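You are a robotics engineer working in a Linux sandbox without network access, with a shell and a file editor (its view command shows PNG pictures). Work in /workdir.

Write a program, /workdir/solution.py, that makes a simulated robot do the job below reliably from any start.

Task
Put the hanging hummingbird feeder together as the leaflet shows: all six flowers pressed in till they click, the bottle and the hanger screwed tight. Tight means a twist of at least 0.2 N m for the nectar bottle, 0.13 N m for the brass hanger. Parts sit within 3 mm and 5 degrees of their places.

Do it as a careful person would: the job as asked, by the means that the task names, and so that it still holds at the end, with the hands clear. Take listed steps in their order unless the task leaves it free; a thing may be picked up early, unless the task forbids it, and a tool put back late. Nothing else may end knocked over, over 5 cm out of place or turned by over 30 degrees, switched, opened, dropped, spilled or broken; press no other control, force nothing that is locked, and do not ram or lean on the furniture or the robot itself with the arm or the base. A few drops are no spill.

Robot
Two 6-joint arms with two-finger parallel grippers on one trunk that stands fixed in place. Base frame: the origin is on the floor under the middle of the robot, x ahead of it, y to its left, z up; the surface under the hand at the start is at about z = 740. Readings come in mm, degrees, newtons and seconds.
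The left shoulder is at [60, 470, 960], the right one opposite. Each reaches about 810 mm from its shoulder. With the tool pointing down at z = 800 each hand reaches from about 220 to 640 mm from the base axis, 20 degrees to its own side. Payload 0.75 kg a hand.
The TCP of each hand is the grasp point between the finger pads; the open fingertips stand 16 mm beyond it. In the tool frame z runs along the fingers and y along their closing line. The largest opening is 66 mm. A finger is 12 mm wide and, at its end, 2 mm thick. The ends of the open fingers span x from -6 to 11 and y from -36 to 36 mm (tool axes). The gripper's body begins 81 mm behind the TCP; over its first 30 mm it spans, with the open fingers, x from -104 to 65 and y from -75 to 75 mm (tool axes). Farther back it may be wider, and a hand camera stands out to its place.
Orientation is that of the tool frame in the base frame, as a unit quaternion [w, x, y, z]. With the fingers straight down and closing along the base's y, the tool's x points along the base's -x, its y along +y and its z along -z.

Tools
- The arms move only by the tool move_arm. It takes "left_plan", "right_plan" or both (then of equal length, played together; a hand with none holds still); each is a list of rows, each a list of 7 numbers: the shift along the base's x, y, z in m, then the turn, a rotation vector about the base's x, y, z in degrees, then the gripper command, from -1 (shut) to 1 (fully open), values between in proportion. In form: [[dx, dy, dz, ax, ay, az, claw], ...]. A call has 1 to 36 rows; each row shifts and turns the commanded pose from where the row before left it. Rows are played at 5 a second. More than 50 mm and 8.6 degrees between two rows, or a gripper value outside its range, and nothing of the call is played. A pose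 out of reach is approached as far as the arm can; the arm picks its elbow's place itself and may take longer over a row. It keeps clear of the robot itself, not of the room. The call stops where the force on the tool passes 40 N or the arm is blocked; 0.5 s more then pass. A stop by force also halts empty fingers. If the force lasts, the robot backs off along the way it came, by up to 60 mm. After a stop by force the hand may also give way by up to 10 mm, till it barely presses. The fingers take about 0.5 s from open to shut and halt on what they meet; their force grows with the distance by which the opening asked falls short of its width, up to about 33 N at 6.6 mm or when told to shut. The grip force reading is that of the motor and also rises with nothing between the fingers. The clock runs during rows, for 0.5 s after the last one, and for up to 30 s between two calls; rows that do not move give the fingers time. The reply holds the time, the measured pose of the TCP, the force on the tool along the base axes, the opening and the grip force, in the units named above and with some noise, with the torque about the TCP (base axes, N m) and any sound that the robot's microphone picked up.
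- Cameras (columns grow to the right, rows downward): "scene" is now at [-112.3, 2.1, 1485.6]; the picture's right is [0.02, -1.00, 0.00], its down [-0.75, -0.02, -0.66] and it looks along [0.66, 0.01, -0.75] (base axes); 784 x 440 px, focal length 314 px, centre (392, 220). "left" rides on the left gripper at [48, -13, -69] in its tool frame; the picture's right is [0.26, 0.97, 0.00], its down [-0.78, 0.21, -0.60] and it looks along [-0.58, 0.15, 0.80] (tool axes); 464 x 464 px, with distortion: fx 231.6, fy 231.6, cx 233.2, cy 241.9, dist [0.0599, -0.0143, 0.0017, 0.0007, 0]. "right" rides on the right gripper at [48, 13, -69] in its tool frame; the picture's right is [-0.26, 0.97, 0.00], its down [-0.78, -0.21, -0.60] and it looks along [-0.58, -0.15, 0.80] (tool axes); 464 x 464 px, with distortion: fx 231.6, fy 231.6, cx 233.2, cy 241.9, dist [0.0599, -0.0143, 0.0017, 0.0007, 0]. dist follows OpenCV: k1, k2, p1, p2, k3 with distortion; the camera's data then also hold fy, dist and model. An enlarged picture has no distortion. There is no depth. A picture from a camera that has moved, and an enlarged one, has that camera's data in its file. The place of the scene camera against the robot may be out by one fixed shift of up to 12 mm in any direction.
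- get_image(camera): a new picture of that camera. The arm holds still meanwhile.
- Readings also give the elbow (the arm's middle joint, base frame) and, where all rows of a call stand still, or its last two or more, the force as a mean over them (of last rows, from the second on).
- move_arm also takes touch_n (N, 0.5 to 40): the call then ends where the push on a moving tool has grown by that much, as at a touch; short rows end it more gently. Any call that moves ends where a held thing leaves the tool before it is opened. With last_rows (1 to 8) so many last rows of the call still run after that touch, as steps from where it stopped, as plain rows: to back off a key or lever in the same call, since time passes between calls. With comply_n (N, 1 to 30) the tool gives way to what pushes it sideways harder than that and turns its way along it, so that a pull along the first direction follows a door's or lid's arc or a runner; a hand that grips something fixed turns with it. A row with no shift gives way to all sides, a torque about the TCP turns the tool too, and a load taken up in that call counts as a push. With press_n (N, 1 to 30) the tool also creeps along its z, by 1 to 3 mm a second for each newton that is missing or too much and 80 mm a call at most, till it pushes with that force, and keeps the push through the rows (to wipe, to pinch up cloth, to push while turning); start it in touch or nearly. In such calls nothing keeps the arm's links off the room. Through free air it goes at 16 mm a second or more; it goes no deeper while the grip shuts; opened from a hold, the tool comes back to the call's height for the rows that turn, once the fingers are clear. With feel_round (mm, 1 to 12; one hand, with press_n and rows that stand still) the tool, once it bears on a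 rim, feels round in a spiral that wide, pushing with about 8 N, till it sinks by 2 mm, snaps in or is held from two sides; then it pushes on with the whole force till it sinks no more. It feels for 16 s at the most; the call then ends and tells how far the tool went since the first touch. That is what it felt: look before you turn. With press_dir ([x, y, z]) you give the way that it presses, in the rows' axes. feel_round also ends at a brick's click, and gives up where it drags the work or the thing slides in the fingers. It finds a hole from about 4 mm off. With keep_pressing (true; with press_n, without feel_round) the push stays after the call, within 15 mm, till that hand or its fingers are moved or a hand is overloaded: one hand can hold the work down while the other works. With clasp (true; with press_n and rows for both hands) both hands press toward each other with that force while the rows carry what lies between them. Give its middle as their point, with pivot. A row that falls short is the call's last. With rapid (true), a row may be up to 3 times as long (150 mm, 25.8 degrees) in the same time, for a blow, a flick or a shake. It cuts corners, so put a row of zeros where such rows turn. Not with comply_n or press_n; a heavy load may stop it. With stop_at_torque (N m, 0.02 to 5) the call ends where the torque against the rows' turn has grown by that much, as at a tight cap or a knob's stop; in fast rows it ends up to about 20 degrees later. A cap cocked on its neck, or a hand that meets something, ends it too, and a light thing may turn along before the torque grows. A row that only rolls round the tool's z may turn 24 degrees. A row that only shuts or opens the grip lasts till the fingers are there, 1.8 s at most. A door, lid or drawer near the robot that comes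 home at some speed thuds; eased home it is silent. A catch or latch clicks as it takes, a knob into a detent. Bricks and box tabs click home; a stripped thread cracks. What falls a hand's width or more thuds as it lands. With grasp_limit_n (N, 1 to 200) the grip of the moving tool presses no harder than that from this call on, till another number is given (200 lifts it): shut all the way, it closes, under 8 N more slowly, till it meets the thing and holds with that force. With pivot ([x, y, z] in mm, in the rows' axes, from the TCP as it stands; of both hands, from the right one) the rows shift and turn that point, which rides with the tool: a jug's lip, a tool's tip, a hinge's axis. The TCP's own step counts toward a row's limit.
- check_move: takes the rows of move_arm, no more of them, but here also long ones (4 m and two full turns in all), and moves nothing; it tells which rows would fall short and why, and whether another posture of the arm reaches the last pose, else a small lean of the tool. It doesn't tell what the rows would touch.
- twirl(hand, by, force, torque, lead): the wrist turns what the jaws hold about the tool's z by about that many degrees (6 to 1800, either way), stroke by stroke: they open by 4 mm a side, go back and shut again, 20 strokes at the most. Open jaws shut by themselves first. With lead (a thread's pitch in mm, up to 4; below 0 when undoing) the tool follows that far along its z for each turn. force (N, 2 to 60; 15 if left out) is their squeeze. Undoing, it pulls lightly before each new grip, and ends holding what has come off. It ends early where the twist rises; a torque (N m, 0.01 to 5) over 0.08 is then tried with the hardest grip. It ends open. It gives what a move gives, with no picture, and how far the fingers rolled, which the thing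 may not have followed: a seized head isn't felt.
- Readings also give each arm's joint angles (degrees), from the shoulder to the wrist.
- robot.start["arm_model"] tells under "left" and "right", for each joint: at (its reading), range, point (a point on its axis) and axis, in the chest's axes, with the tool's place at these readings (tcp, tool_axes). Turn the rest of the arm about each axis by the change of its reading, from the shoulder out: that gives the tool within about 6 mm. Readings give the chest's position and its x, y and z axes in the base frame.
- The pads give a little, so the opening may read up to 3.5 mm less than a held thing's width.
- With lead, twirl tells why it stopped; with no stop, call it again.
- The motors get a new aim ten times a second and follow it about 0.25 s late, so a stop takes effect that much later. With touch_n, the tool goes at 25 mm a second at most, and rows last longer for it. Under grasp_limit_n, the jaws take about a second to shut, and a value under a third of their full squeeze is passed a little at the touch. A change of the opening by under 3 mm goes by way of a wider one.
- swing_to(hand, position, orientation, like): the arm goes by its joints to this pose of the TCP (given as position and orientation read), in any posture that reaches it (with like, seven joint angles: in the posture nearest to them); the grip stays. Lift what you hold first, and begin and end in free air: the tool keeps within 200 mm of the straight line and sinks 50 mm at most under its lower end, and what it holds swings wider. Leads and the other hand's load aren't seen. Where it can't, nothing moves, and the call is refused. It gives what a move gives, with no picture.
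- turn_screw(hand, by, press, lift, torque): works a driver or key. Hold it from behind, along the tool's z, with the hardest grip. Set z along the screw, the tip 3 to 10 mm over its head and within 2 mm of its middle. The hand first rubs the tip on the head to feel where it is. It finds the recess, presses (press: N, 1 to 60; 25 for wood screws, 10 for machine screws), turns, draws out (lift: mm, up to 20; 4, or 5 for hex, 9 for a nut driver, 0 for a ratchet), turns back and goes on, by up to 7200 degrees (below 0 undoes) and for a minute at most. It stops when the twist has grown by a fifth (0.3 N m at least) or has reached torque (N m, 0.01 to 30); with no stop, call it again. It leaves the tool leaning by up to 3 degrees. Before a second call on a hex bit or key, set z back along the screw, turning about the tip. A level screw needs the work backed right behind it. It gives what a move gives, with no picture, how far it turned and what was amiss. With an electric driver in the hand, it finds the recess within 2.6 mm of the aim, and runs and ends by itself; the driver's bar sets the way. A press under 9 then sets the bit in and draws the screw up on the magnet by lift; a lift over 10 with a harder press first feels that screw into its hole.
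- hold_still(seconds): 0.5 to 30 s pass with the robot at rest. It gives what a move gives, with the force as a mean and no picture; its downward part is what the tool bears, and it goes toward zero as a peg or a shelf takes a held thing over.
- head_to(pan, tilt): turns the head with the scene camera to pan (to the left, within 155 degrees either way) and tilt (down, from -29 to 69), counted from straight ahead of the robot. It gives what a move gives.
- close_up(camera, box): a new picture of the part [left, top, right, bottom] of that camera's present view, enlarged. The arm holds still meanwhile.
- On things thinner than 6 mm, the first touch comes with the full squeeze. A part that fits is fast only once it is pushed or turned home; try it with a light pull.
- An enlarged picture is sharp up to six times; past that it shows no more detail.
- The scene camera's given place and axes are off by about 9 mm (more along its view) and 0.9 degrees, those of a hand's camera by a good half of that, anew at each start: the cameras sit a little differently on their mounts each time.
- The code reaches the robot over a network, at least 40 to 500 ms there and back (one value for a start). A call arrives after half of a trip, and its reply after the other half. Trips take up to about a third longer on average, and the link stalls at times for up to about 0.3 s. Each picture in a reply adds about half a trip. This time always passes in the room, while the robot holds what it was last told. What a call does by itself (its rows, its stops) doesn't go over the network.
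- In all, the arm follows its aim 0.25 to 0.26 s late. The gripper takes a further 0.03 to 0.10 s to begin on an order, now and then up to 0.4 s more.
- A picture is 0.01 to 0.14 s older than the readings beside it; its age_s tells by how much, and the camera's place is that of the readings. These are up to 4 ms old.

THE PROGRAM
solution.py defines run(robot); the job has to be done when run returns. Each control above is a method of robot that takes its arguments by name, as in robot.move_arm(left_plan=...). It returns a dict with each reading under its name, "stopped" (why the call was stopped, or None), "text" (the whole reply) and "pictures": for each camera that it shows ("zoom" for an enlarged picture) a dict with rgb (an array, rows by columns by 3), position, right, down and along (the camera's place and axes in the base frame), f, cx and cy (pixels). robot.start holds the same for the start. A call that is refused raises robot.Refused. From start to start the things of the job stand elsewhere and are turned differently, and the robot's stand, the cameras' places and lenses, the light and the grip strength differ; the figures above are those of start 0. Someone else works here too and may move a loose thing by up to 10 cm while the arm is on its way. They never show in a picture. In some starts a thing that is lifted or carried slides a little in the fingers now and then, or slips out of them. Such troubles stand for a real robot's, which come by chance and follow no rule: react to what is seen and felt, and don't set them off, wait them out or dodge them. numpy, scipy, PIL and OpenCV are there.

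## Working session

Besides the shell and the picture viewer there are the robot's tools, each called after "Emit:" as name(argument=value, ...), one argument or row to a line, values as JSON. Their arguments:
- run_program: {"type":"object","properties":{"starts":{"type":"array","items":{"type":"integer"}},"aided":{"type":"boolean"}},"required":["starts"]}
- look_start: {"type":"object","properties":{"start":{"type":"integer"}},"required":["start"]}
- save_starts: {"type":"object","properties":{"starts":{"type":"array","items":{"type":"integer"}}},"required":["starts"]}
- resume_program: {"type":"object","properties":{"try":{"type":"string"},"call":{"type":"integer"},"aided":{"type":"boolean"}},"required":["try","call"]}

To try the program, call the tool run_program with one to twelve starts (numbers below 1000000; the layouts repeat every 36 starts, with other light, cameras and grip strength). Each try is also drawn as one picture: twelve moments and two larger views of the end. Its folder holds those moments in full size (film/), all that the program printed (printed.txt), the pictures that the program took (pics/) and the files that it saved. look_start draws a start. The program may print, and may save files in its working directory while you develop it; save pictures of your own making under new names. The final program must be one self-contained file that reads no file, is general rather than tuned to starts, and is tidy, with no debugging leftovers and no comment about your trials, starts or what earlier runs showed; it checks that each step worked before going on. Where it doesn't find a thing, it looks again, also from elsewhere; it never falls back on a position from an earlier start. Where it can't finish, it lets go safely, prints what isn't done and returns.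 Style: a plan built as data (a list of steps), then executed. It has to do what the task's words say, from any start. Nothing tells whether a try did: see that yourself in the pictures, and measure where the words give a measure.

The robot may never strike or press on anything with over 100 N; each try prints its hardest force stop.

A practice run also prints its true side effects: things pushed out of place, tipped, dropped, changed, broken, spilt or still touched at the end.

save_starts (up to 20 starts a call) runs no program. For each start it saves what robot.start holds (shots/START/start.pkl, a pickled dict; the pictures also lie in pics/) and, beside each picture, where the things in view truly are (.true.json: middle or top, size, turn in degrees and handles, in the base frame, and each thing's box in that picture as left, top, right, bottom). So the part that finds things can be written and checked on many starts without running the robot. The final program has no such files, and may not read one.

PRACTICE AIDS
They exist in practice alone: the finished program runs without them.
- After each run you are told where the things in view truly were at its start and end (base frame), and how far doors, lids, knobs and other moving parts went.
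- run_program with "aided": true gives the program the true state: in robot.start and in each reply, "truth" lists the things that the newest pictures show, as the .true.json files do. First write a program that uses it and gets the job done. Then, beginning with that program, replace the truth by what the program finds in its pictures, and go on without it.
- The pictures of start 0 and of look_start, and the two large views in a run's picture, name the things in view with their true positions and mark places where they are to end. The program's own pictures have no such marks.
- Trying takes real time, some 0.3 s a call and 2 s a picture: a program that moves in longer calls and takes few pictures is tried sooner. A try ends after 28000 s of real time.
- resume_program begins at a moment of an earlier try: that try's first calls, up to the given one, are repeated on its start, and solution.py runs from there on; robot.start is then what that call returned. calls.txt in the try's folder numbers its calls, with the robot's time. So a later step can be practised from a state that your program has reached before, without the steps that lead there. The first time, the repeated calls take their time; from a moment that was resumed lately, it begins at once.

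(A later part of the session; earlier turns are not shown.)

View /workdir/tmp/m.png

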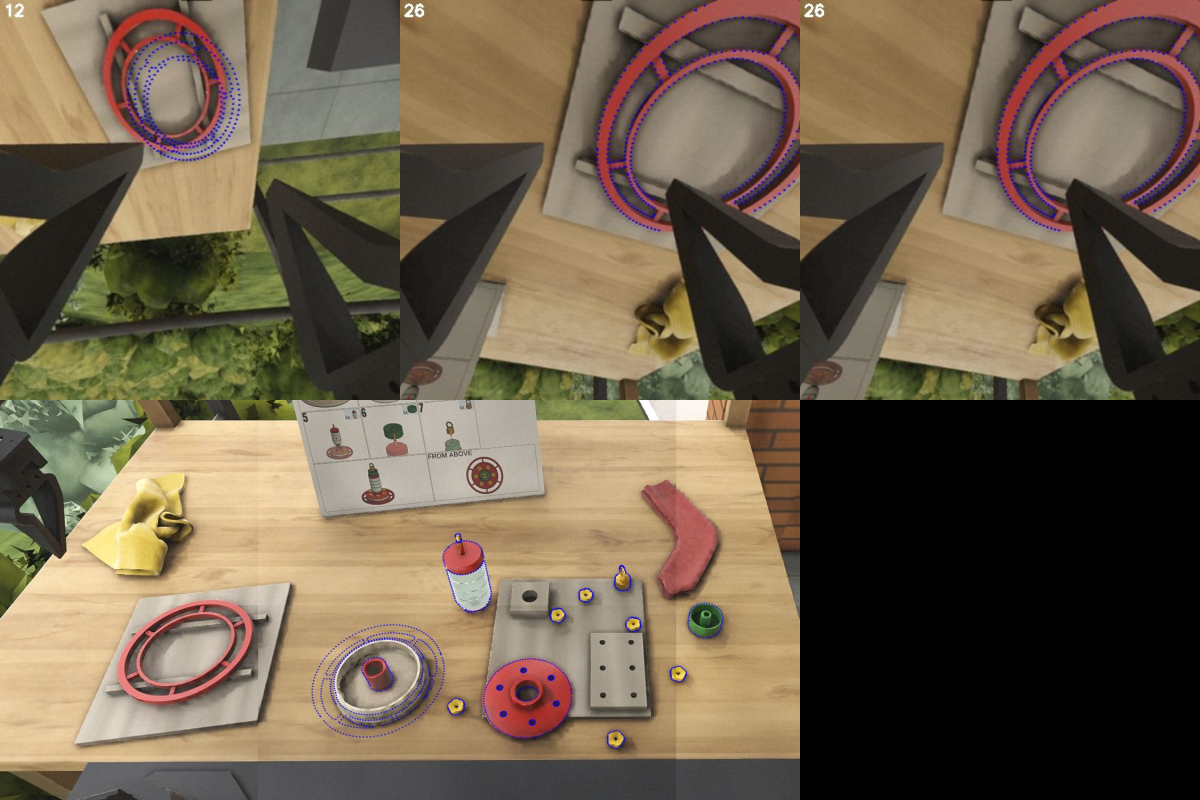

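```bash
cd /workdir && wc -l src/*.py && cat src/i_skills.py
```

```text
   150 src/a_geom.py
   104 src/b_shape.py
    62 src/c_parts.py
   246 src/d_view.py
   104 src/e_belief.py
   160 src/f_arm.py
   444 src/g_world.py
   314 src/h_plan.py
   246 src/i_skills.py
   331 src/j_job.py
  2161 total


# -------------------------------------------------------------------- skills

class Worker:
    """Looking, picking and putting down, each with its check."""

    STANDOFF = 75.0

    def __init__(self, robot):
        self.robot, self.world = robot, World(robot)
        self.planner, self.arms = Planner(self.world), list(self.world.arms.values())
        self.grasp = None

    def named(self, name, fitted):
        return [part for part in self.world.parts if part.name == name and part.fitted == fitted]

    def held(self, arm):
        return next((part for part in self.world.parts if part.carrier is arm), None)

    # moving

    def check(self, arm, stopped):
        if stopped:
            raise Trouble(f"the {arm.hand} arm was stopped: {stopped}")
        if (part := self.held(arm)) and not self.grips(arm, part):
            raise Trouble(f"the {part.name} has slipped out of the fingers")

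    def grips(self, arm, part):
        return -6 < arm.opening - part.kind.width < 4

    def travel(self, arm, goal):
        for _ in range(2):
            arm.rebend()
            stopped = arm.follow(self.planner.route(arm, goal), settle=1)
            if not arm.overbent():
                break
        self.check(arm, stopped)

    def slide(self, arm, offset, step=12.0):
        self.check(arm, arm.follow(arm.line(arm.tool(), shifted(arm.tool(), offset), step), settle=1))

    def approach(self, arm, goal, point=FINGERTIP, **options):
        self.check(arm, arm.reach(goal, point, **options))

    def park(self, arm):
        goal = pose((270, np.sign(arm.kinematics.shoulder[1]) * 540, 1090), pointing_down(0))
        if norm(arm.tool()[:3, 3] - goal[:3, 3]) > 60:
            self.travel(arm, goal)

    def make_way(self, arm):
        for other in self.arms:
            if other is not arm:
                self.park(other)

    # looking

    def look(self, arm, *needed):
        """Correct the belief by the hand's camera. One of the needed parts must show in it, unless all are hidden."""
        view, held = self.world.hand_view(arm), self.held(arm)
        if arm.opening > 30 and not held:
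            self.world.find_fingers(arm, view)
        seen = self.world.observe(view)
        if held and not seen[held]:
            seen[held] = self.world.seek(view, held, (2, 5))
        missed = [part for part in needed if seen[part] is False]
        if missed and not any(map(seen.get, needed)) and not any(self.world.seek(view, part, (2, 5)) for part in missed):
            raise Trouble(f"the {missed[0].name} is not where it was", missed[0])
        return seen

    def survey(self):
        """Look over the whole table with both arms out of the way; false if the feeder is not to be seen."""
        for arm in self.arms:
            self.park(arm)
        self.robot.head_to(pan=0, tilt=52)
        view, first = self.world.scene_view(), not self.world.parts
        self.world.find_boards(view)
        found = self.world.review(view)
        self.world.detect(view)
        if first:
            for arm in self.arms:
                self.calibrate(arm)
            self.world.find_boards(view)
        self.world.find_room(view)
        return found

    def calibrate(self, arm):
        """Look at the large parts from a few postures, which shows how far the readings are off."""
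        shoulder = arm.kinematics.shoulder * (1, 1, 0)
        offsets = [part.middle() * (1, 1, 0) - shoulder for part in self.world.parts if part.shape.extent > 50]
        offsets = sorted(offsets, key=norm)[:2]
        self.make_way(arm)
        for offset, roll, height in zip(offsets[::-1] * 2, (45, 0, -45), (1060, 1020, 1000)):
            spot = shoulder + unit(offset) * np.clip(norm(offset) - 30, 280, 500) + UP * height
            self.travel(arm, pose(spot, pointing_down(heading(offset) + roll)))
            self.look(arm)

    def search(self, name):
        """The loose parts of a kind; if none is known, look again, and then from elsewhere."""
        if not self.named(name, False):
            self.survey()
        for arm, bearing, roll in itertools.product(self.arms, (-50, -20, 15), (0, 100)):
            if self.named(name, False):
                break
            bearing *= np.sign(arm.kinematics.shoulder[1])
            self.make_way(arm)
            spot = arm.kinematics.shoulder + about_z(bearing) @ (500, 0, 50)
            self.travel(arm, pose(spot, pointing_down(bearing + roll * np.sign(bearing))))
            view = self.world.hand_view(arm)
            self.world.observe(view)
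            self.world.detect(view)
        if not self.named(name, False):
            raise Trouble(f"no loose {name} is to be seen")
        return self.named(name, False)

    def examine(self, part):
        """Look at a flower from the side till it is plain how it lies, which a view from above leaves open."""
        in_hole = tilt_of(part.frame()) < 15 and any(hole.aside(part.frame()[:3, 3]) < 0 for hole in self.world.holes)
        sights = []
        while part.name == "flower" and not part.carrier and not in_hole and len(sights) < 3:
            arm, tool = self.planner.viewpoint(part, sights)
            if arm is None:
                break
            self.make_way(arm)
            arm.claw = WIDE_OPEN
            self.travel(arm, tool)
            view = self.world.hand_view(arm)
            self.world.observe(view)
            as_believed = self.world.reconsider(self.world.enlarged(view, part), part)
            if as_believed is None:
                raise Trouble(f"the {part.name} is not where it was", part)
            sights.append(unit(part.middle() - self.world.eye(view)[:3, 3]))
            if as_believed and abs(sights[-1] @ part.frame()[:3, 2]) < 0.65:
                break
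        return part

    # picking and putting down

    def pick(self, part, grasp, standoff=STANDOFF):
        arm, self.grasp = grasp.arm, grasp

        def tool(back):
            return part.frame() @ grasp.frame @ pose(-UP * back)

        self.make_way(arm)
        arm.claw = WIDE_OPEN
        if standoff:
            self.travel(arm, tool(standoff))
            part.loosen(variance((1.5, 1.5, 0.2), (0.2, 0.2, 2)))
            self.look(arm, part)
        self.approach(arm, tool(part.kind.bite + 22), tolerance=2.5)
        self.look(arm, part)
        arm.grip(grasp.opening)
        self.approach(arm, tool(part.kind.bite + 8), tolerance=1.5)
        self.approach(arm, shifted(tool(0), UP * grasp.sunk), tolerance=1.3)
        if grasp.sunk:
            for opening in (part.kind.width + 6, part.kind.width + 2):
                arm.grip(opening)
                arm.press(2, 4)
        arm.grip(0)
        if not self.grips(arm, part):
            raise Trouble(f"the fingers missed the {part.name}", part)
        local = inv(arm.tool()) @ part.frame()
        pinch = apply(local, about_z(grasp.spin) @ (0, grasp.side * part.kind.grip[0], part.kind.grip[1]))
        doubt = swivel(variance((1.5, 0.7, 1.5), (2.5, 4, 6)), apply(local, part.shape.middle) - pinch)
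        part.put(arm.tool() @ shifted(local, (0, -pinch[1], 0)), doubt, arm)

    def lift(self, part):
        self.slide(part.carrier, 40 * UP)
        self.look(part.carrier)

    def bring(self, part, target, height, **options):
        """Hold a part at a height over its target pose."""
        goal = shifted(target, UP * height) @ inv(part.local())
        self.approach(part.carrier, goal, part.local()[:3, 3], **options)

    def release(self, part, carrier=None):
        """Let go and draw the fingers back."""
        arm = part.carrier
        part.put(part.frame(), variance(1.5, (2, 2, 4)), carrier)
        arm.grip(part.kind.width + 10)
        self.slide(arm, -arm.tool()[:3, 2] * (part.kind.bite + 30), 10)

    def set_down(self, part, frame):
        arm = part.carrier
        self.travel(arm, shifted(frame, UP * 30) @ inv(part.local()))
        part.loosen(variance(1.0, 2.0))
        self.look(arm)
        frame = self.world.lowered(part.shape, frame)
        self.bring(part, frame, 8, tolerance=4)
        self.slide(arm, -UP * (part.frame()[2, 3] - frame[2, 3] + 2), 3)
        self.release(part)
        rest = self.world.lowered(part.shape, squared(part.frame(), frame if tilt_of(frame) > 30 else np.eye(4)))
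        part.put(rest, self.world.rest_doubt(part.shape, rest, 4.0))
        self.look(arm, part)

    def carry_out(self, move):
        self.pick(move.part, move.grasp)
        self.lift(move.part)
        if move.stop is not None:
            self.set_down(move.part, move.stop)

    def fetch(self, name, goal):
        """Take a part so that it can go to its goal; set it down on the way, or move another, if need be."""
        for part in self.named(name, False):
            if part.carrier in self.arms:
                return part
        for _ in range(6):
            parts = sorted(self.search(name), key=lambda part: norm(part.middle() - goal.frame[:3, 3]))
            moves = itertools.chain((self.planner.move_toward(self.examine(part), goal) for part in parts),
                                    (self.planner.unblock(part, goal) for part in parts))
            move = next((move for move in moves if move.part), None)
            if move is None:
                break
            self.carry_out(move)
            if move.stop is None:
                return move.part
        raise Trouble(f"the {name} is out of reach", *self.named(name, False))

    def let_go(self):
        """Set down what is held, open both hands and take them clear."""
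        for arm in self.arms:
            part = self.held(arm)
            if part and part.threaded:
                part.put(part.frame(), variance(3.0, 3.0), self.named("basin", True)[0])
            elif part:
                self.put_away(part)
            if arm.tool()[2, 3] < 1000:
                arm.grip(max(arm.claw, arm.opening + 12))
                arm.follow(arm.line(arm.tool(), arm.tool() @ pose(-45 * UP), 10), settle=1)
            arm.grip(WIDE_OPEN)

    def put_away(self, part):
        """Find a held part a place on the table, as gently as can still be done."""
        arm = part.carrier
        with contextlib.suppress(Trouble):
            self.check(arm, None)
            self.slide(arm, 25 * UP)
            self.look(arm)
            move = self.planner.relay(part, [self.grasp._replace(frame=inv(part.local()))])
            if move.part:
                self.set_down(part, move.stop)
        if part.carrier is arm:
            self.world.parts.remove(part)
            if arm.opening > 2:
                arm.press(2, 36)
```

```bash
cd /workdir && cat src/g_world.py
```

```text
# ----------------------------------------------------------------- the table

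class Slab(NamedTuple):
    """A raised flat on the table: the pose of its top, its half sizes and its corner radius."""
    top: np.ndarray
    half: tuple
    rounding: float = 0.0

    def aside(self, points):
        beyond = abs(apply(inv(self.top), points)[..., :2]) - self.half
        return norm(np.maximum(beyond, 0), axis=-1) + np.minimum(beyond.max(-1), 0) - self.rounding

    def distance(self, points):
        gaps = np.stack([self.aside(points), points[..., 2] - self.top[2, 3]], -1)
        return norm(np.maximum(gaps, 0), axis=-1) + np.minimum(gaps.max(-1), 0)


BOARD = ((0, 0, 9), (130, 120))
BLOCKS = [((-58, -75, 21), (64, 41)), ((77, 62, 25), (31, 31))]
BARS = [((52, 0, 19), (7, 100)), ((-52, 0, 19), (7, 100))]
BLOCK_HOLES = np.array([(x, y, 21) for x in (-104, -58, -12) for y in (-97, -53)] + [(77, 62, 25)], float)
LEDGES = {"cover": (5, 59), "ring": (7, 86)}  # height and radius of what a dropped part may lie on
ROBOT_DECK = Slab(pose((0, 0, 835)), (195, 700))
CELL = 3.0
MAP = grid(*(np.arange(low, high, CELL) for low, high in WORKSPACE.T + [(0, 70), (0, 0)]), [TABLE])[:, :, 0]


def squared(frame, rest):
    """The frame with its axis set plumb, if that of the pose at rest is."""
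    if 1 < tilt_of(rest) < 179:
        return frame
    return pose(frame[:3, 3], swing(frame[:3, 2], rest[:3, 2]) @ frame[:3, :3])


class World:
    """What the cameras have shown of the table and the parts on it."""

    ZOOM = 4

    def __init__(self, robot):
        self.robot, self.belief = robot, Belief()
        self.arms = {hand: Arm(robot, hand, self.belief) for hand in HANDS}
        self.parts, self.boards, self.slabs, self.holes, self.refuted, self.gains = [], [], [], [], [], {}
        self.room, self.leeway = np.zeros(MAP.shape[:2]), np.full(MAP.shape[:2], 200.0)
        self.belief.fade("scene", 0.0, variance(8.0, 0.7))

    # cameras

    def eye(self, view):
        """The true pose of the camera that has just taken this picture."""
        if view.camera == "scene":
            return nudged(view.reported, self.belief["scene"])
        arm = self.arms[view.camera]
        return arm.tool(view.q) @ arm.camera()

    def eye_blocks(self, view):
        return ["scene"] if view.camera == "scene" else [(view.camera, "mount"), *self.arms[view.camera].blocks()]

    def develop(self, picture, camera):
        """A view with its white balance taken from the wood, and the fingers masked."""
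        view = View(picture, camera, self.gains.get(camera, 1.0))
        arm = self.arms.get(camera)
        if arm:
            arm.q = view.q = arm.kinematics.joints(view.reported @ inv(arm.mount))
            view.block_fingers(inv(arm.camera()), arm.opening)
        if camera not in self.gains:
            rgb, shown = self.overhead(view, 0)
            rgb = rgb[shown & (rgb.max(2) > 70)]
            warmth = rgb[:, 0] / (rgb[:, 2] + 1)
            wood = rgb[(warmth > np.percentile(warmth, 45)) & (warmth < np.percentile(warmth, 80))]
            self.gains[camera] = WOOD / np.median(wood, axis=0)
            view.rgb *= np.float32(self.gains[camera])
        return view

    def hand_view(self, arm):
        return self.develop(self.robot.get_image(camera=arm.hand)["pictures"][arm.hand], arm.hand)

    def piece(self, camera, corner, size):
        box = [*map(float, corner), *map(float, corner + size)]
        return self.robot.close_up(camera=camera, box=box)["pictures"]["zoom"]

    def enlarged(self, view, part):
        """A closer view of what lies round a part."""
        size = view.size // self.ZOOM
        corner = np.clip(view.project(apply(inv(self.eye(view)), part.middle())) - size / 2, 0, view.size - size)
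        return self.develop(self.piece(view.camera, corner.round(), size), view.camera)

    def scene_view(self):
        """The whole table, pieced together from enlarged pictures."""
        whole = View(self.robot.get_image(camera="scene")["pictures"]["scene"], "scene")
        corners = np.r_[grid(*WORKSPACE.T, [TABLE]).reshape(-1, 3), [[700, 0, TABLE + 170]]]
        pixels = whole.project(apply(inv(self.eye(whole)), corners))
        tile = whole.size // self.ZOOM
        counts = np.minimum(np.ceil(np.ptp(pixels, axis=0) / tile), self.ZOOM).astype(int)
        first = np.clip((pixels.min(0) + pixels.max(0) - counts * tile) // 2, 0, whole.size - counts * tile)
        tiles = [[self.piece("scene", corner, tile) for corner in column]
                 for column in first + grid(*map(range, counts)) * tile]
        rgb = np.hstack([np.vstack([piece["rgb"] for piece in column]) for column in tiles])
        return self.develop(dict(tiles[0][0], rgb=rgb), "scene")

    def overhead(self, view, height):
        """The picture as seen from straight above, true at a height over the table."""
        points = apply(inv(self.eye(view)), MAP + UP * height)
        pixels = view.project(points)
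        return view.sample(pixels), view.shows(pixels) & (points[..., 2] > 50)

    def find_fingers(self, arm, view):
        fit = view.find_fingers(inv(arm.camera()), arm.opening)
        return fit.support > 0.6 and self.belief.learn_fit(
            [(arm.hand, "mount")], lambda: inv(arm.camera()), fit, np.zeros(3), variance(0.25, 0.2))

    # boards and free room

    def find_boards(self, view):
        rgb, shown = self.overhead(view, BOARD[0][2])
        coloured = np.max([likeness(rgb, colour) for colour in (RED, GREEN, YELLOW)], axis=0) > 0
        grey = np.clip((rgb[..., 2] / (rgb.max(2) + 1) - 0.74) / 0.08, -1, 1) * (shown & ~coloured)
        grey = np.pad(np.where(rgb.max(2) < 60, 0, grey), 30).astype(np.float32)
        patch = grid(*[np.arange(-64, 65) * CELL] * 2, [0])[:, :, 0]
        yaws, scores = np.arange(-90, 90, 1.5), []
        for yaw in yaws:
            aside = Slab(pose(axes=about_z(yaw)), BOARD[1]).aside(patch)
            template = np.select([aside < -15, aside < 0, aside < 12], [0.3, 1, -1], 0)
            scores.append(cv2.matchTemplate(grey, (template / abs(template).sum()).astype(np.float32), cv2.TM_CCORR))
        scores, self.boards = np.array(scores), []
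        middles = MAP[34:-34, 34:-34]
        scores[:, middles[..., 0] > 660] = 0
        while scores.max() > 0.4 and len(self.boards) < 2:
            k, i, j = np.unravel_index(scores.argmax(), scores.shape)
            scores[:, norm(middles - middles[i, j], axis=2) < 220] = 0
            fits = [self.align_board(view, pose(middles[i, j], about_z(yaws[k] + quarter))) for quarter in (0, 90)]
            frames = [self.eye(view) @ fit.frame @ pose(axes=about_z(half))
                      for fit in sorted(fits, key=lambda fit: -fit.seen) for half in (0, 180)]
            holes = [self.dark_holes(view, frame) for frame in frames]
            frame = frames[np.argmax(holes) if max(holes) > 2 else 0]
            self.boards.append((view.reported, inv(self.eye(view)) @ frame, BLOCKS if max(holes) > 2 else BARS))
        self.lay_boards()

    def lay_boards(self):
        """Put the boards where the scene camera, as now calibrated, saw them."""
        self.slabs, self.holes = [], []
        for reported, seen, holders in self.boards:
            eye = nudged(reported, self.belief["scene"])
            ray = eye[:3, :3] @ seen[:3, 3]
            frame = pose(eye[:3, 3] + ray * (TABLE - eye[2, 3]) / ray[2], about_z(heading((eye @ seen)[:3, 0])))
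            self.slabs += [Slab(frame @ pose(top), half) for top, half in [BOARD, *holders]]
            if holders == BLOCKS:
                self.holes += [Slab(frame @ pose((x, y, BOARD[0][2])), (0, 0), radius)
                               for (x, y, _), radius in zip(BLOCK_HOLES, [8] * 6 + [17])]

    def align_board(self, view, board):
        """Pull a board's pose onto the outline of its top."""
        corners = np.array([(1, 1, 1), (-1, 1, 1), (-1, -1, 1), (1, -1, 1), (1, 1, 1)]) * (*BOARD[1], BOARD[0][2])
        points = np.concatenate([np.linspace(a, b, 40)[2:-2] for a, b in itertools.pairwise(corners)])
        tangents = np.repeat(unit(np.diff(corners, axis=0)), 36, axis=0)
        guess = inv(self.eye(view)) @ board
        sides = np.tile([WHITE, NOTHING], (len(points), 1))
        return view.align(lambda at: (points, view.normals(at, points, tangents), sides),
                          lambda change: nudged(guess, change), variance((5, 5, 0.01), (0.01, 0.01, 2)),
                          9 * view.scale(guess[:3, 3]), view.scale(guess[:3, 3]))

    def dark_holes(self, view, board):
        """How many round dark spots lie where a board with this pose has its small holes."""
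        near = grid(*[np.arange(-12, 13, 1.5)] * 2, [0]).reshape(-1, 3)
        rim = np.array([about_z(angle)[:, 0] * 7.5 for angle in range(0, 360, 45)])
        light = [view.sample(view.project(apply(inv(self.eye(view)) @ board, BLOCK_HOLES[:6, None] + near + offset)))
                 .min(2) for offset in [np.zeros(3), *rim]]
        return int(((np.min(light[1:], axis=0) - 1.6 * light[0]).max(1) > 10).sum())

    def not_wood(self, view, height):
        rgb, shown = self.overhead(view, height)
        coloured = np.max([likeness(rgb, colour) for colour in (RED, GREEN, YELLOW, WHITE)], axis=0) > -0.4
        return coloured | (likeness(rgb, DARK) > 0) | ~shown

    def find_room(self, view):
        """How far each place is from the table's edge and from foreign things, and from the tall ones at the back."""
        pixels = view.project(apply(inv(self.eye(view)), MAP))
        known = (view.cast(self.things(view), pixels)[2] >= 0).reshape(MAP.shape[:2])
        for slab in self.slabs:
            known |= slab.aside(MAP) < 10
        foreign = self.not_wood(view, 0) & ~ndimage.binary_dilation(known, iterations=4)
        foreign = ndimage.binary_opening(np.pad(foreign, 3, constant_values=True), iterations=2)
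        self.room = CELL * ndimage.distance_transform_edt(~foreign)[3:-3, 3:-3]
        self.room = np.minimum(self.room, WORKSPACE[1, 0] - 60 - MAP[..., 0])
        tall = foreign[3:-3, 3:-3] & (MAP[..., 0] > 600)
        for height in (40, 80, 120, 160):
            tall &= ndimage.binary_dilation(self.not_wood(view, height), iterations=2)
        labels, _ = ndimage.label(ndimage.binary_opening(tall, iterations=2))
        tall = np.isin(labels, labels[-4]) & (labels > 0)
        tall[-1] = True
        self.leeway = CELL * ndimage.distance_transform_edt(~tall)

    def wall_distance(self, points):
        """How far points are from the tall things at the back, and from the unknown beside the table."""
        cells = np.clip((points[:, :2] - WORKSPACE[0]) // CELL, 0, np.array(MAP.shape[:2]) - 1).astype(int)
        back = np.maximum(self.leeway[cells[:, 0], cells[:, 1]] - 10, points[:, 2] - TABLE - 280)
        return np.min([back, points[:, 1] - SIDES[0], SIDES[1] - points[:, 1]], axis=0)

    def ledges(self):
        return [Slab(part.frame() @ pose(UP * height), (0, 0), radius) for name, (height, radius) in LEDGES.items()
                for part in self.parts if part.fitted and part.name == name]

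    def floor(self, points, margin=0.0):
        """The height of what a thing would stand on at these places."""
        heights = [np.where(slab.aside(points) < margin, slab.top[2, 3], TABLE) for slab in self.slabs + self.ledges()]
        floor = np.max([np.full(points.shape[:-1], TABLE), *heights], axis=0)
        for hole in self.holes:
            floor[hole.aside(points) < -margin] = hole.top[2, 3]
        return floor

    def lowered(self, shape, frame, along=UP):
        """The frame slid along a direction till the part rests."""
        for _ in range(3):
            hull = apply(frame, shape.hull)
            frame = shifted(frame, along / along[2] * (self.floor(hull) - hull[:, 2]).max())
        return frame

    def rest_doubt(self, shape, frame, aside):
        """The doubt about a part that was lowered; it is larger where it may lean on an edge."""
        hull = apply(frame, shape.hull)
        feet = hull[hull[:, 2] < hull[:, 2].min() + 2]
        if np.ptp([self.floor(feet, -11), self.floor(feet, 11)]) > 1:
            return variance((aside, aside, 5), (5, 5, 30))
        if 10 < tilt_of(frame) < 170:
            spin = np.r_[0, 0, 0, 10 * frame[:3, 2]]
            return variance((aside, aside, 1), (2.5, 2.5, 30)) + np.outer(spin, spin)
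        return variance((aside, aside, 0.4), (0.4, 0.4, 30))

    # parts

    def things(self, view, but=None):
        eye = inv(self.eye(view))
        return [(part.shape, eye @ part.frame()) for part in self.parts if part is not but]

    def take_in(self, view, part, fit):
        middle = apply(fit.frame, part.shape.middle)
        error = 0.2 + 0.3 / view.scale(middle)
        ray = middle @ fit.frame[:3, :3] * error / part.shape.extent
        blur = variance(0.5 * error, np.degrees(error / part.shape.extent) * np.array([1, 1, 2]))
        blur[:3, :3] += np.outer(ray, ray)
        return self.belief.learn_fit(self.eye_blocks(view) + part.blocks(),
                                     lambda: inv(self.eye(view)) @ part.frame(), fit, part.shape.middle, blur)

    def best_fit(self, view, kind, guess, doubt, reach, others):
        """The best of the fits from as many turns about the axis as the doubt calls for."""
        turns = [0.0]
        if kind.period and doubt[5, 5] > 10 ** 2:
            turns = np.arange(0, kind.period, kind.period / 4) - kind.period / 2
        return max((view.refine(kind.shape, guess @ pose(axes=about_z(angle)), doubt, reach, others)
                    for angle in turns), key=lambda fit: fit.support * fit.seen ** 0.3)

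    def sight(self, view, part):
        """Correct the belief by the part's outline. True if seen, False if missed, None if out of view."""
        def predict():
            return inv(self.eye(view)) @ part.frame()

        guess, shape, others = predict(), part.shape, self.things(view, part)
        middle = apply(guess, shape.middle)
        if middle[2] < 25 or shape.extent * view.scale(middle) < 8:
            return None
        shown = len(view.outline(shape, guess, others)[0])
        if shown < 14 or (view.camera == "scene" and isinstance(part.carrier, Arm)):
            return None
        doubt = self.belief.doubt(self.eye_blocks(view) + part.blocks(),
                                  lambda: difference(guess, predict(), shape.middle))
        reach = 2 + 2.5 * np.sqrt(np.trace(doubt[:3, :3]))
        if part.kind.count > 1 and reach > 30:
            return None
        if reach > 5:
            guess, _ = view.match(shape, guess, reach, others)
        reach = min(reach, 2 + shape.extent / 12)
        fit = self.best_fit(view, part.kind, guess, 2 * doubt + variance(1.3, 0.7), reach, others)
        if fit.support > 0.55 and fit.seen > 10 and self.take_in(view, part, fit):
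            return True
        return False if shown > 14 + shape.extent / 3 else None

    def observe(self, view):
        """Sight all parts, the large ones first."""
        seen = {part: self.sight(view, part) for part in sorted(self.parts, key=lambda part: -part.shape.extent)}
        self.lay_boards()
        return seen

    def jolt(self, shift, spin):
        """Allow for the feeder having been pushed about, and its ring and cover turned."""
        for part in self.parts:
            if part.fitted and part.name in ("basin", "ring", "cover"):
                part.loosen(variance((0.1, 0.1, 0), (0, 0, spin)) if part.carrier else variance((shift, shift, 0), 0))

    def seek(self, view, part, spreads):
        """Sight a part that was missed, allowing for more and more movement."""
        before = self.belief.covariance.copy()
        for spread in spreads:
            if part.fitted:
                self.jolt(spread, min(3 * spread, 25))
            elif part.carrier:
                part.loosen(variance(spread, 2.5 * spread))
            else:
                part.loosen(variance((spread, spread, 0.4), (0.5, 0.5, 3 * spread)))
            if self.sight(view, part):
                return True
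        self.belief.covariance = before
        return False

    def landmarks(self):
        """The large parts of the feeder, the largest first."""
        marks = [part for part in self.parts if part.fitted and part.shape.radius > 20]
        return sorted(marks, key=lambda part: -part.shape.extent)

    def review(self, view):
        """Forget the loose parts that are not where they were; true if the feeder, if begun, is found."""
        found = any(self.seek(view, mark, (3, 45)) for mark in self.landmarks())
        self.jolt(1, 20 * found)
        for cover in (mark for mark in self.landmarks() if found and mark.name == "cover"):
            self.turn_to_flowers(view, cover)
        seen = self.observe(view)
        self.parts[:] = [part for part in self.parts if part.fitted or isinstance(part.carrier, Arm)
                         or (seen[part] or self.seek(view, part, (3,))) and self.plausible(view, part)]
        return found or not self.landmarks()

    def plausible(self, view, part):
        """Whether the colours bear a sighting out, and a part on the feeder has not strayed from its seat."""
        _, score = view.match(part.shape, inv(self.eye(view)) @ part.frame(), 2, self.things(view, part))
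        return score > 0.35 and not (part.carrier and norm(self.belief[part][:3]) > 12)

    def turn_to_flowers(self, view, cover):
        """Give the cover the turn at which the flowers in it lie on yellow."""
        petals = [apply(part.local(), (x, y, 17)) for part in self.parts if part.carrier is cover and part.fitted
                  for x, y in ((7, 0), (0, 7), (-7, 0), (0, -7))]
        if petals:
            turns = [pose(axes=about_z(angle)) for angle in range(0, 360, 4)]
            pixels = view.project(np.array([apply(inv(self.eye(view)) @ cover.frame() @ spin, petals) for spin in turns]))
            yellow = ndimage.gaussian_filter1d((likeness(view.sample(pixels), YELLOW) > 0).sum(1) * 1.0, 1, mode="wrap")
            best = yellow.argmax() if yellow.max() > yellow[0] + 2 else 0
            cover.put(cover.frame() @ turns[best], variance((0.4, 0.4, 0.1), (0.05, 0.05, 4)), cover.carrier)

    def candidates(self, view, kind, tilt, seed, reach, but=None):
        """(quality, pose at rest, fit) for a kind of part that lies at one tilt near a pixel."""
        eye, others = self.eye(view), self.things(view, but)
        ray, shape = eye[:3, :3] @ view.rays(seed)[0], kind.shape
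        mark = UP * [profile[:, 1].mean() for colour, profile, _ in shape.bodies if colour == kind.colour][-1]
        starts, matches = [eye[:3, 3] + 100 * ray], []
        for ledge in self.ledges():
            point = eye[:3, 3] + ray * (ledge.top[2, 3] + 10 - eye[2, 3]) / ray[2]
            starts += [point] * bool(ledge.aside(point) < 0)
        yaws = range(0, 360, 24) if tilt % 180 else np.arange(0, kind.period or 1, 30)
        for start in starts:
            frames = [self.lowered(shape, pose(start - axes @ mark, axes), ray)
                      for axes in (about_z(yaw) @ turn((tilt, 0, 0)) for yaw in yaws)]
            found = [view.match(shape, inv(eye) @ frame, reach, others) for frame in frames]
            matches += sorted(found, key=lambda match: -match[1])[:2 if tilt % 180 else 1]
        for frame, score in matches:
            if score > 0.3:
                frame = self.lowered(shape, eye @ frame, eye[:3, :3] @ apply(frame, shape.middle))
                own = np.kron(np.eye(2), frame[:3, :3])
                doubt = own.T @ (self.rest_doubt(shape, frame, 6.0) + variance(1.0, 0.7)) @ own + self.belief.doubt(
                    self.eye_blocks(view), lambda: difference(inv(eye) @ frame, inv(self.eye(view)) @ frame, shape.middle))
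                fit = self.best_fit(view, kind, inv(eye) @ frame, doubt, 2 + shape.extent / 10, others)
                yield view.quality(shape, fit, others), frame, fit

    def odds(self, view, kind, tilt, rest, fit):
        """What speaks against a candidate: a rare way to lie, like colours round it, a closer look in vain."""
        refuted = sum(kind is other and abs(tilt_of(place) - tilt) < 20 and norm((place - rest)[:3, 3]) < 15
                      for other, place in self.refuted)
        return kind.rests[tilt] * 0.7 ** refuted * min(1.0, 1.3 - 2 * view.clutter(kind, fit.frame, self.things(view)))

    def explain(self, view, names, seed, reach):
        """Candidates for a patch: standing parts first, and lying ones unless it is plain already."""
        found = []
        for rank in range(4):
            for name in names:
                for tilt in list(KINDS[name].rests)[rank:rank + 1]:
                    found += [(quality * self.odds(view, KINDS[name], tilt, rest, fit), name, rest, fit)
                              for quality, rest, fit in self.candidates(view, KINDS[name], tilt, seed, reach)]
            if max((quality for quality, *_ in found), default=0) > 0.68:
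                break
        return found

    def missing(self):
        return [name for name, kind in KINDS.items() if sum(part.name == name for part in self.parts) < kind.count]

    def patches(self, view, colour, within):
        """Middle (pixel), radius and area (mm) of each unexplained patch of a colour over the table."""
        eye = self.eye(view)
        mask = (likeness(cv2.blur(view.rgb, (3, 3)), colour) > 0.1) & (view.blocked == 0)
        explained = np.zeros_like(mask)
        if len(rows):
            explained[rows, columns] = view.cast(self.things(view), np.c_[columns, rows])[0] == colour
        mask &= ~ndimage.binary_dilation(explained, iterations=4)
        _, _, boxes, middles = cv2.connectedComponentsWithStats(mask.astype(np.uint8))
        for (_, _, *size, area), seed in zip(boxes[1:], middles[1:]):
            ray = eye[:3, :3] @ view.rays(seed)[0]
            if ray[2] < -0.15:
                places = [eye[:3, 3] + ray * (TABLE + height - eye[2, 3]) / ray[2] for height in (15, 120)]
                scale = view.scale(apply(inv(eye), places[0]))
                if any(within(place) for place in places[:2 if colour == RED else 1]) and area > 25:
                    yield seed, max(size) / 2 / scale, area / scale ** 2

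    def detect(self, view, within=lambda place: ((place[:2] > WORKSPACE[0]) & (place[:2] < WORKSPACE[1])).all()):
        """Add the missing parts that this picture shows."""
        for colour in (RED, GREEN, YELLOW):
            added = True
            while added and (names := [name for name in self.missing() if KINDS[name].colour == colour]):
                found, added = [], False
                for seed, radius, area in self.patches(view, colour, within):
                    likely = [name for name in names
                              if area > 6 * KINDS[name].shape.radius and radius < 4 * KINDS[name].shape.extent]
                    found += self.explain(view, likely, seed, radius + 4)
                for quality, name, frame, fit in sorted(found, key=lambda candidate: -candidate[0]):
                    if quality > 0.28 and name in self.missing():
                        added |= self.adopt(view, name, frame, fit)

    def adopt(self, view, name, rest, fit):
        """Make a part of a fit, unless it lies in one that is known."""
        shape, frame = KINDS[name].shape, self.eye(view) @ fit.frame
        spot = view.project(apply(fit.frame, shape.middle))
        for other in self.parts:
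            apart = norm(view.project(apply(inv(self.eye(view)), other.middle())) - spot)
            if other.kind.colour == KINDS[name].colour and apart < 10 * view.scale(fit.frame[:3, 3]):
                return False
            if np.mean(other.shape.distance(apply(inv(other.frame()) @ frame, shape.hull)) < -2) > 0.1:
                return False
        frame = self.lowered(shape, squared(frame, rest), apply(frame, shape.middle) - self.eye(view)[:3, 3])
        part = Part(name, self.belief, frame, self.rest_doubt(shape, frame, 40.0))
        if not self.take_in(view, part, fit):
            return False
        self.parts.append(part)
        return True

    def reconsider(self, view, part):
        """Try every way in which a part can lie. True if it lies as believed, False if otherwise, None if it is gone."""
        shape, seed = part.shape, view.project(apply(inv(self.eye(view)), part.middle()))
        found = [one for tilt in part.kind.rests for one in self.candidates(view, part.kind, tilt, seed, 18, part)]
        quality, rest, fit = max(found, key=lambda one: one[0] * one[2].support ** 2, default=[0] * 3)
        if quality < 0.33:
            return None
        frame = squared(self.eye(view) @ fit.frame, rest)
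        if angle_between(frame[:3, 2], part.frame()[:3, 2]) < 20 and self.seek(view, part, (1, 4)):
            return True
        frame = self.lowered(shape, shifted(frame, part.middle() - apply(frame, shape.middle)))
        part.put(frame, self.rest_doubt(shape, frame, 8.0))
        return False if self.take_in(view, part, fit) else None
```

```bash
cd /workdir && cat src/j_job.py
```

```text
# ------------------------------------------------------------------- the job

class Thread(NamedTuple):
    strokes: int   # about how many of the wrist it takes
    torque: float  # N m to tighten to, with a margin over what counts as tight
    press: float   # N that keep the feeder from turning along


class Step(NamedTuple):
    action: str
    part: str
    onto: str = "table"
    seat: np.ndarray = np.eye(4)  # the part's final pose in the frame of what it goes onto
    entry: float = 0.0            # the height over the seat at which the two first meet
    slant: float = 0.0            # how far the fingers may slant against its axis
    thread: Thread = None


PLAN = [
    Step("stand", "basin", slant=50),
    Step("slip_on", "ring", "basin", pose(12 * UP), entry=20, slant=35),
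    Step("slip_on", "cover", "basin", pose(32 * UP), entry=16, slant=45),
    *[Step("click_in", "flower", "cover", port @ pose(-10.5 * UP), entry=10.5, slant=25) for port in PORTS],
    Step("press_home", "flower", "cover"),
    Step("screw_on", "bottle", "basin", pose(37.3 * UP), entry=10.7, thread=Thread(4, 0.40, 12)),
    Step("slip_on", "moat", "bottle", pose(123.5 * UP), entry=38.5, slant=35),
    Step("screw_on", "hanger", "bottle", pose(149.5 * UP), entry=12.5, thread=Thread(5, 0.23, 10)),
    Step("press_home", "flower", "cover"),
]


class Assembler(Worker):
    """The actions that the plan is made of."""

    ATTEMPTS = 8

    def base(self, step):
        return self.named(step.onto, True)[0]

    def goal(self, step):
        base = self.base(step)
        seat = base.frame() @ step.seat

        def liking(arm, tool):
            """A screw wants the wrist wound back, a flower the camera turned to the cover."""
            if step.thread:
                return 0.2 * (arm.kinematics.joints(tool)[5] + 170)
            return 0.2 * (norm(step.seat[:2, 3]) + tool[:2, 0] @ (base.frame() - seat)[:2, 3])

        return Goal(seat, step.slant, liking)

    def clear_site(self):
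        """Move small parts out of the place that the ring will take."""
        for part in list(self.world.parts):
            if not part.fitted and part.shape.radius < 30 and self.planner.in_the_way(part, self.planner.site[None]):
                self.let_go()
                move = self.planner.relay(part, self.planner.grasps(self.examine(part)))
                if move.part:
                    self.carry_out(move)

    def keep_site(self):
        """Follow a feeder that was moved; a basin that is still bare is stood anew."""
        fitted = [part for part in self.world.parts if part.fitted]
        if len(fitted) < 2 and all(norm((part.middle() - self.planner.site)[:2]) > 30 for part in fitted):
            self.let_go()
            self.stand(PLAN[0])
        self.planner.site = self.named("basin", True)[0].frame()[:3, 3]
        if len(fitted) < 2:
            self.clear_site()

    def hover(self, part, step):
        """Bring a held part just over the place where it goes in."""
        arm, base, goal = part.carrier, self.base(step), self.goal(step)
        for spare in (4, 9):
            _, best = self.planner.placing(part, arm, inv(part.local()), goal.frames(spare), goal.liking)
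            if best is not None:
                break
        else:
            raise Trouble(f"the {part.name} cannot be brought to its place as it is held")
        seat = inv(base.frame()) @ best @ pose(-spare * UP)
        self.travel(arm, shifted(base.frame() @ seat, UP * (step.entry + 30)) @ inv(part.local()))
        part.loosen(variance(1.0, 2.0))
        self.world.jolt(1, 3)
        marks = [mark for mark in self.world.parts if mark.fitted and base in (mark, mark.carrier)]
        sightings = [self.look(arm, *marks)[part]]
        for height, tolerance in ((12, 1.5), (5, 0.7)):
            self.bring(part, base.frame() @ seat, step.entry + height, tolerance=tolerance)
            sightings.append(self.look(arm)[part])
        if not any(sightings):
            raise Trouble(f"the {part.name} has shifted in the fingers")

    def height(self, part, step):
        """How far a part is over its seat."""
        return (inv(self.base(step).frame() @ step.seat) @ part.frame())[2, 3]

    def lower_in(self, part, step, depth):
        """Lower a held part till it is so deep in; feel round for the way if it bears on the rim."""
        arm = part.carrier
        for _ in range(3):
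            self.hover(part, step)
            arm.press(3, min(36, int(12 + step.entry / 1.5)))
            if self.height(part, step) > step.entry - max(depth, 4):
                arm.press(5, 36, feel_round=3)
            part.loosen(variance(1.0, 2.0))
            self.look(arm)
            if -7 < self.height(part, step) < step.entry - depth:
                return
            self.slide(arm, 15 * UP)
        raise Trouble(f"the {part.name} does not go onto the {step.onto}")

    def seat(self, part, step, doubt, height=0.0):
        """Take a part to be in line with its seat, at the turn that it has."""
        place = self.base(step).frame() @ step.seat
        yaw = heading((inv(place) @ part.frame())[:3, 0])
        part.put(place @ pose(UP * height, about_z(yaw)), doubt, self.base(step))

    def confirm(self, part, step, arm, clicked=False):
        """See that a part that was let go sits in its seat, and count it as fitted."""
        self.seat(part, step, variance((1, 1, 2.5), (0.5, 0.5, 40) if step.thread else (2, 2, 15)))
        self.world.jolt(2, 4)
        self.look(arm, *[part] * (not clicked))
        slant = angle_between(part.frame()[:3, 2], self.base(step).frame()[:3, 2])
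        if not clicked and (self.height(part, step) > 3.5 or slant > 4.5 + 20 / part.shape.radius):
            raise Trouble(f"the {part.name} does not sit in its place")
        self.seat(part, step, variance((0.4, 0.4, 0.1), (0.05, 0.05, 4)))
        part.fitted = True

    # actions

    def stand(self, step):
        """Stand the basin where there is room and where one hand can do all the fitting."""
        for basin in self.named(step.part, True):
            basin.fitted = False
        basin = self.search(step.part)[0]
        self.planner.choose_site(basin)
        self.clear_site()
        if norm((basin.frame()[:3, 3] - self.planner.site)[:2]) > 8:
            goal = Goal(pose(self.planner.site), step.slant)
            basin = self.fetch(step.part, goal)
            _, frame = self.planner.placing(basin, basin.carrier, inv(basin.local()), goal.frames())
            if frame is None:
                raise Trouble("the basin cannot be brought to its place as it is held")
            self.set_down(basin, frame)
        foot = basin.frame()[:3, 3]
        basin.put(pose((*foot[:2], *self.world.floor(foot[None]))), variance((2, 2, 0.1), (0.05, 0.05, 0)))
        basin.fitted = True

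    def slip_on(self, step):
        self.keep_site()
        part = self.fetch(step.part, self.goal(step))
        arm = part.carrier
        self.lower_in(part, step, 7)
        arm.press(1, 4)
        self.release(part, self.base(step))
        self.confirm(part, step, arm)

    def click_in(self, step):
        flower = self.fetch(step.part, self.goal(step))
        arm, before = flower.carrier, self.clicks()
        for _ in range(3):
            self.hover(flower, step)
            arm.press(10, 16, feel_round=3)
            clicked = self.clicks() > before
            arm.press(1, 4)
            if clicked:
                break
            felt = self.height(flower, step)
            flower.loosen(variance(1.5, 3.0))
            self.look(arm)
            if max(felt, self.height(flower, step)) < 4:
                break
            self.slide(arm, 15 * UP)
        else:
            raise Trouble("the flower does not go into its port")
        self.release(flower, self.base(step))
        for _ in range(2):
            if self.clicks() <= before:
                self.poke(flower, arm)
        self.confirm(flower, step, arm, self.clicks() > before)

    def clicks(self):
        """How many flowers were heard to click in, less those heard to pop out again."""
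        return sum(arm.clicks for arm in self.arms)

    def poke(self, flower, arm):
        """Press on a flower that stands in its port with the shut fingertips, harder if it does not click."""
        before, frames = self.clicks(), Goal(squared(flower.frame(), np.eye(4)), 0).frames(14)
        grasps = [grasp_frame(flower.kind, 0, slant) for slant in (0, 24, -24, 39, -39)]
        (cost, frame), grasp = min(((self.planner.placing(flower, arm, grasp, frames), grasp) for grasp in grasps),
                                   key=lambda option: option[0][0])
        if cost == np.inf:
            return
        self.make_way(arm)
        arm.claw = WIDE_OPEN
        self.travel(arm, shifted(frame @ grasp, 25 * UP))
        self.world.jolt(2, 4)
        self.look(arm)
        arm.grip(0)
        top = apply(flower.frame(), UP * flower.shape.height) + 8 * UP
        self.approach(arm, shifted(arm.tool(), top - apply(arm.tool(), FINGERTIP)), tolerance=1.2)
        for force in (12, 22):
            if self.clicks() <= before:
                arm.press(force, 10)
        arm.press(1, 4)
        self.slide(arm, 40 * UP)
        arm.grip(WIDE_OPEN)

    def press_home(self, step):
        """Press the flowers again, one by one, for as long as a click is missing."""
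        flowers, arm = self.named(step.part, True), self.planner.fitter
        for flower in flowers:
            if self.clicks() < len(flowers):
                self.poke(flower, arm)
        arm.clicks += len(flowers) - self.clicks()

    def screw_on(self, step):
        """Start a part on its thread, or go on with one that is started, and turn it till it is tight."""
        part = next((part for part in self.named(step.part, False) if part.threaded), None)
        if part:
            move = self.planner.direct(part, self.planner.grasps(part), self.goal(step))
            if not move.part:
                raise Trouble(f"the {part.name} cannot be taken again")
            self.pick(part, move.grasp)
        else:
            part = self.fetch(step.part, self.goal(step))
            self.lower_in(part, step, -1)
            part.threaded = True
        arm = part.carrier
        for count in range(step.thread.strokes + 4):
            tight = self.stroke(part, step.thread, count >= step.thread.strokes)
            height = np.clip(self.height(part, step), 0, step.entry)
            arm.press(1, 4)
            self.release(part, self.base(step))
            self.world.jolt(4, 20)
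            if tight:
                return self.confirm(part, step, arm)
            self.seat(part, step, variance((0.5, 0.5, 2), (0.3, 0.3, 15)), height)
            self.regrip(part, arm)
        raise Trouble(f"the {part.name} does not come tight")

    def stroke(self, part, thread, due):
        """Turn a held screw as far as the wrist goes; true once it bears the full twist.

        It runs under a light push; where it resists, a harder push keeps the feeder from turning along.
        Fingers that slide down it have given all the twist that they can.
        """
        arm, force, resists = part.carrier, 3, due
        lowest, most = arm.tool()[2, 3] - 6, 0.0
        for _ in range(30):
            if arm.tool()[2, 3] < lowest:
                return most > 0.8 * thread.torque
            if arm.q[5] > 148 or arm.opening < part.kind.width - 4:
                break
            if resists:
                force = min(max(force, 0.5 * thread.press) + 0.25 * thread.press, 1.25 * thread.press)
                arm.press(force, 4)
                self.check(arm, arm.twist(part.middle(), 9, 3, force))
            else:
                force = 3
                self.check(arm, arm.twist(part.middle(), min(32, 155 - arm.q[5]), 8, force))
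            if arm.torque() > thread.torque + (0 if resists else 0.15):
                return True
            resists, most = arm.torque() > 0.06 + 0.005 * force, max(most, arm.torque())
        return False

    def regrip(self, part, arm):
        """Wind the wrist back and take hold again."""
        arm.claw = WIDE_OPEN
        self.check(arm, arm.follow(arm.arc(arm.q, np.r_[arm.q[:5], -155]), settle=1))
        self.look(arm, part)
        spin = heading(-(inv(part.frame()) @ arm.tool())[:3, 0])
        opening = min(WIDE_OPEN, part.kind.width + 12)
        self.pick(part, Grasp(0, arm, grasp_frame(part.kind, spin, 0), spin, 0, 1, opening), standoff=0)

    # running the plan

    def allow_for_drop(self, step):
        """A part that went missing may have fallen into its seat; the next survey keeps it only if it shows there."""
        if step.part in self.world.missing() and self.named(step.onto, True):
            base, doubt = self.base(step), variance((3, 3, 6), (6, 6, 30))
            part = Part(step.part, self.world.belief, base.frame() @ step.seat @ pose(5 * UP), doubt, base)
            part.threaded = bool(step.thread)
            self.world.parts.append(part)

    def recover(self, step, trouble):
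        """Free the hands, unless only the feeder was lost from sight, and take a fresh look at everything."""
        for part in trouble.args[1:]:
            if part in self.world.parts and not part.carrier and not part.fitted:
                self.world.refuted.append((part.kind, part.frame()))
                self.world.parts.remove(part)
        if not (any(part.fitted for part in trouble.args[1:]) and self.survey()):
            self.let_go()
            self.allow_for_drop(step)
            if not self.survey() and len(self.world.landmarks()) == 1:
                self.world.parts.remove(*self.world.landmarks())

    def do(self, step):
        trouble = Trouble("")
        for attempt in range(self.ATTEMPTS):
            try:
                if attempt:
                    self.recover(step, trouble)
                if not self.world.parts:
                    self.survey()
                getattr(self, step.action)(step)
                return True
            except Trouble as error:
                trouble = error
            except (self.robot.Refused, ValueError, IndexError) as error:
                trouble = Trouble(repr(error))
            print(f"{step.part} onto {step.onto}:", trouble.args[0])
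        return False

    def work(self, plan):
        """Do the steps in order; gives those that are left."""
        left = list(itertools.dropwhile(self.do, plan))
        with contextlib.suppress(Trouble):
            self.let_go()
            for arm in self.arms:
                self.park(arm)
        return left


def run(robot):
    left = Assembler(robot).work(PLAN)
    if left:
        print("Not done:", ", ".join(f"{step.part} onto {step.onto}" for step in left))
    else:
        print("The feeder is put together.")
```

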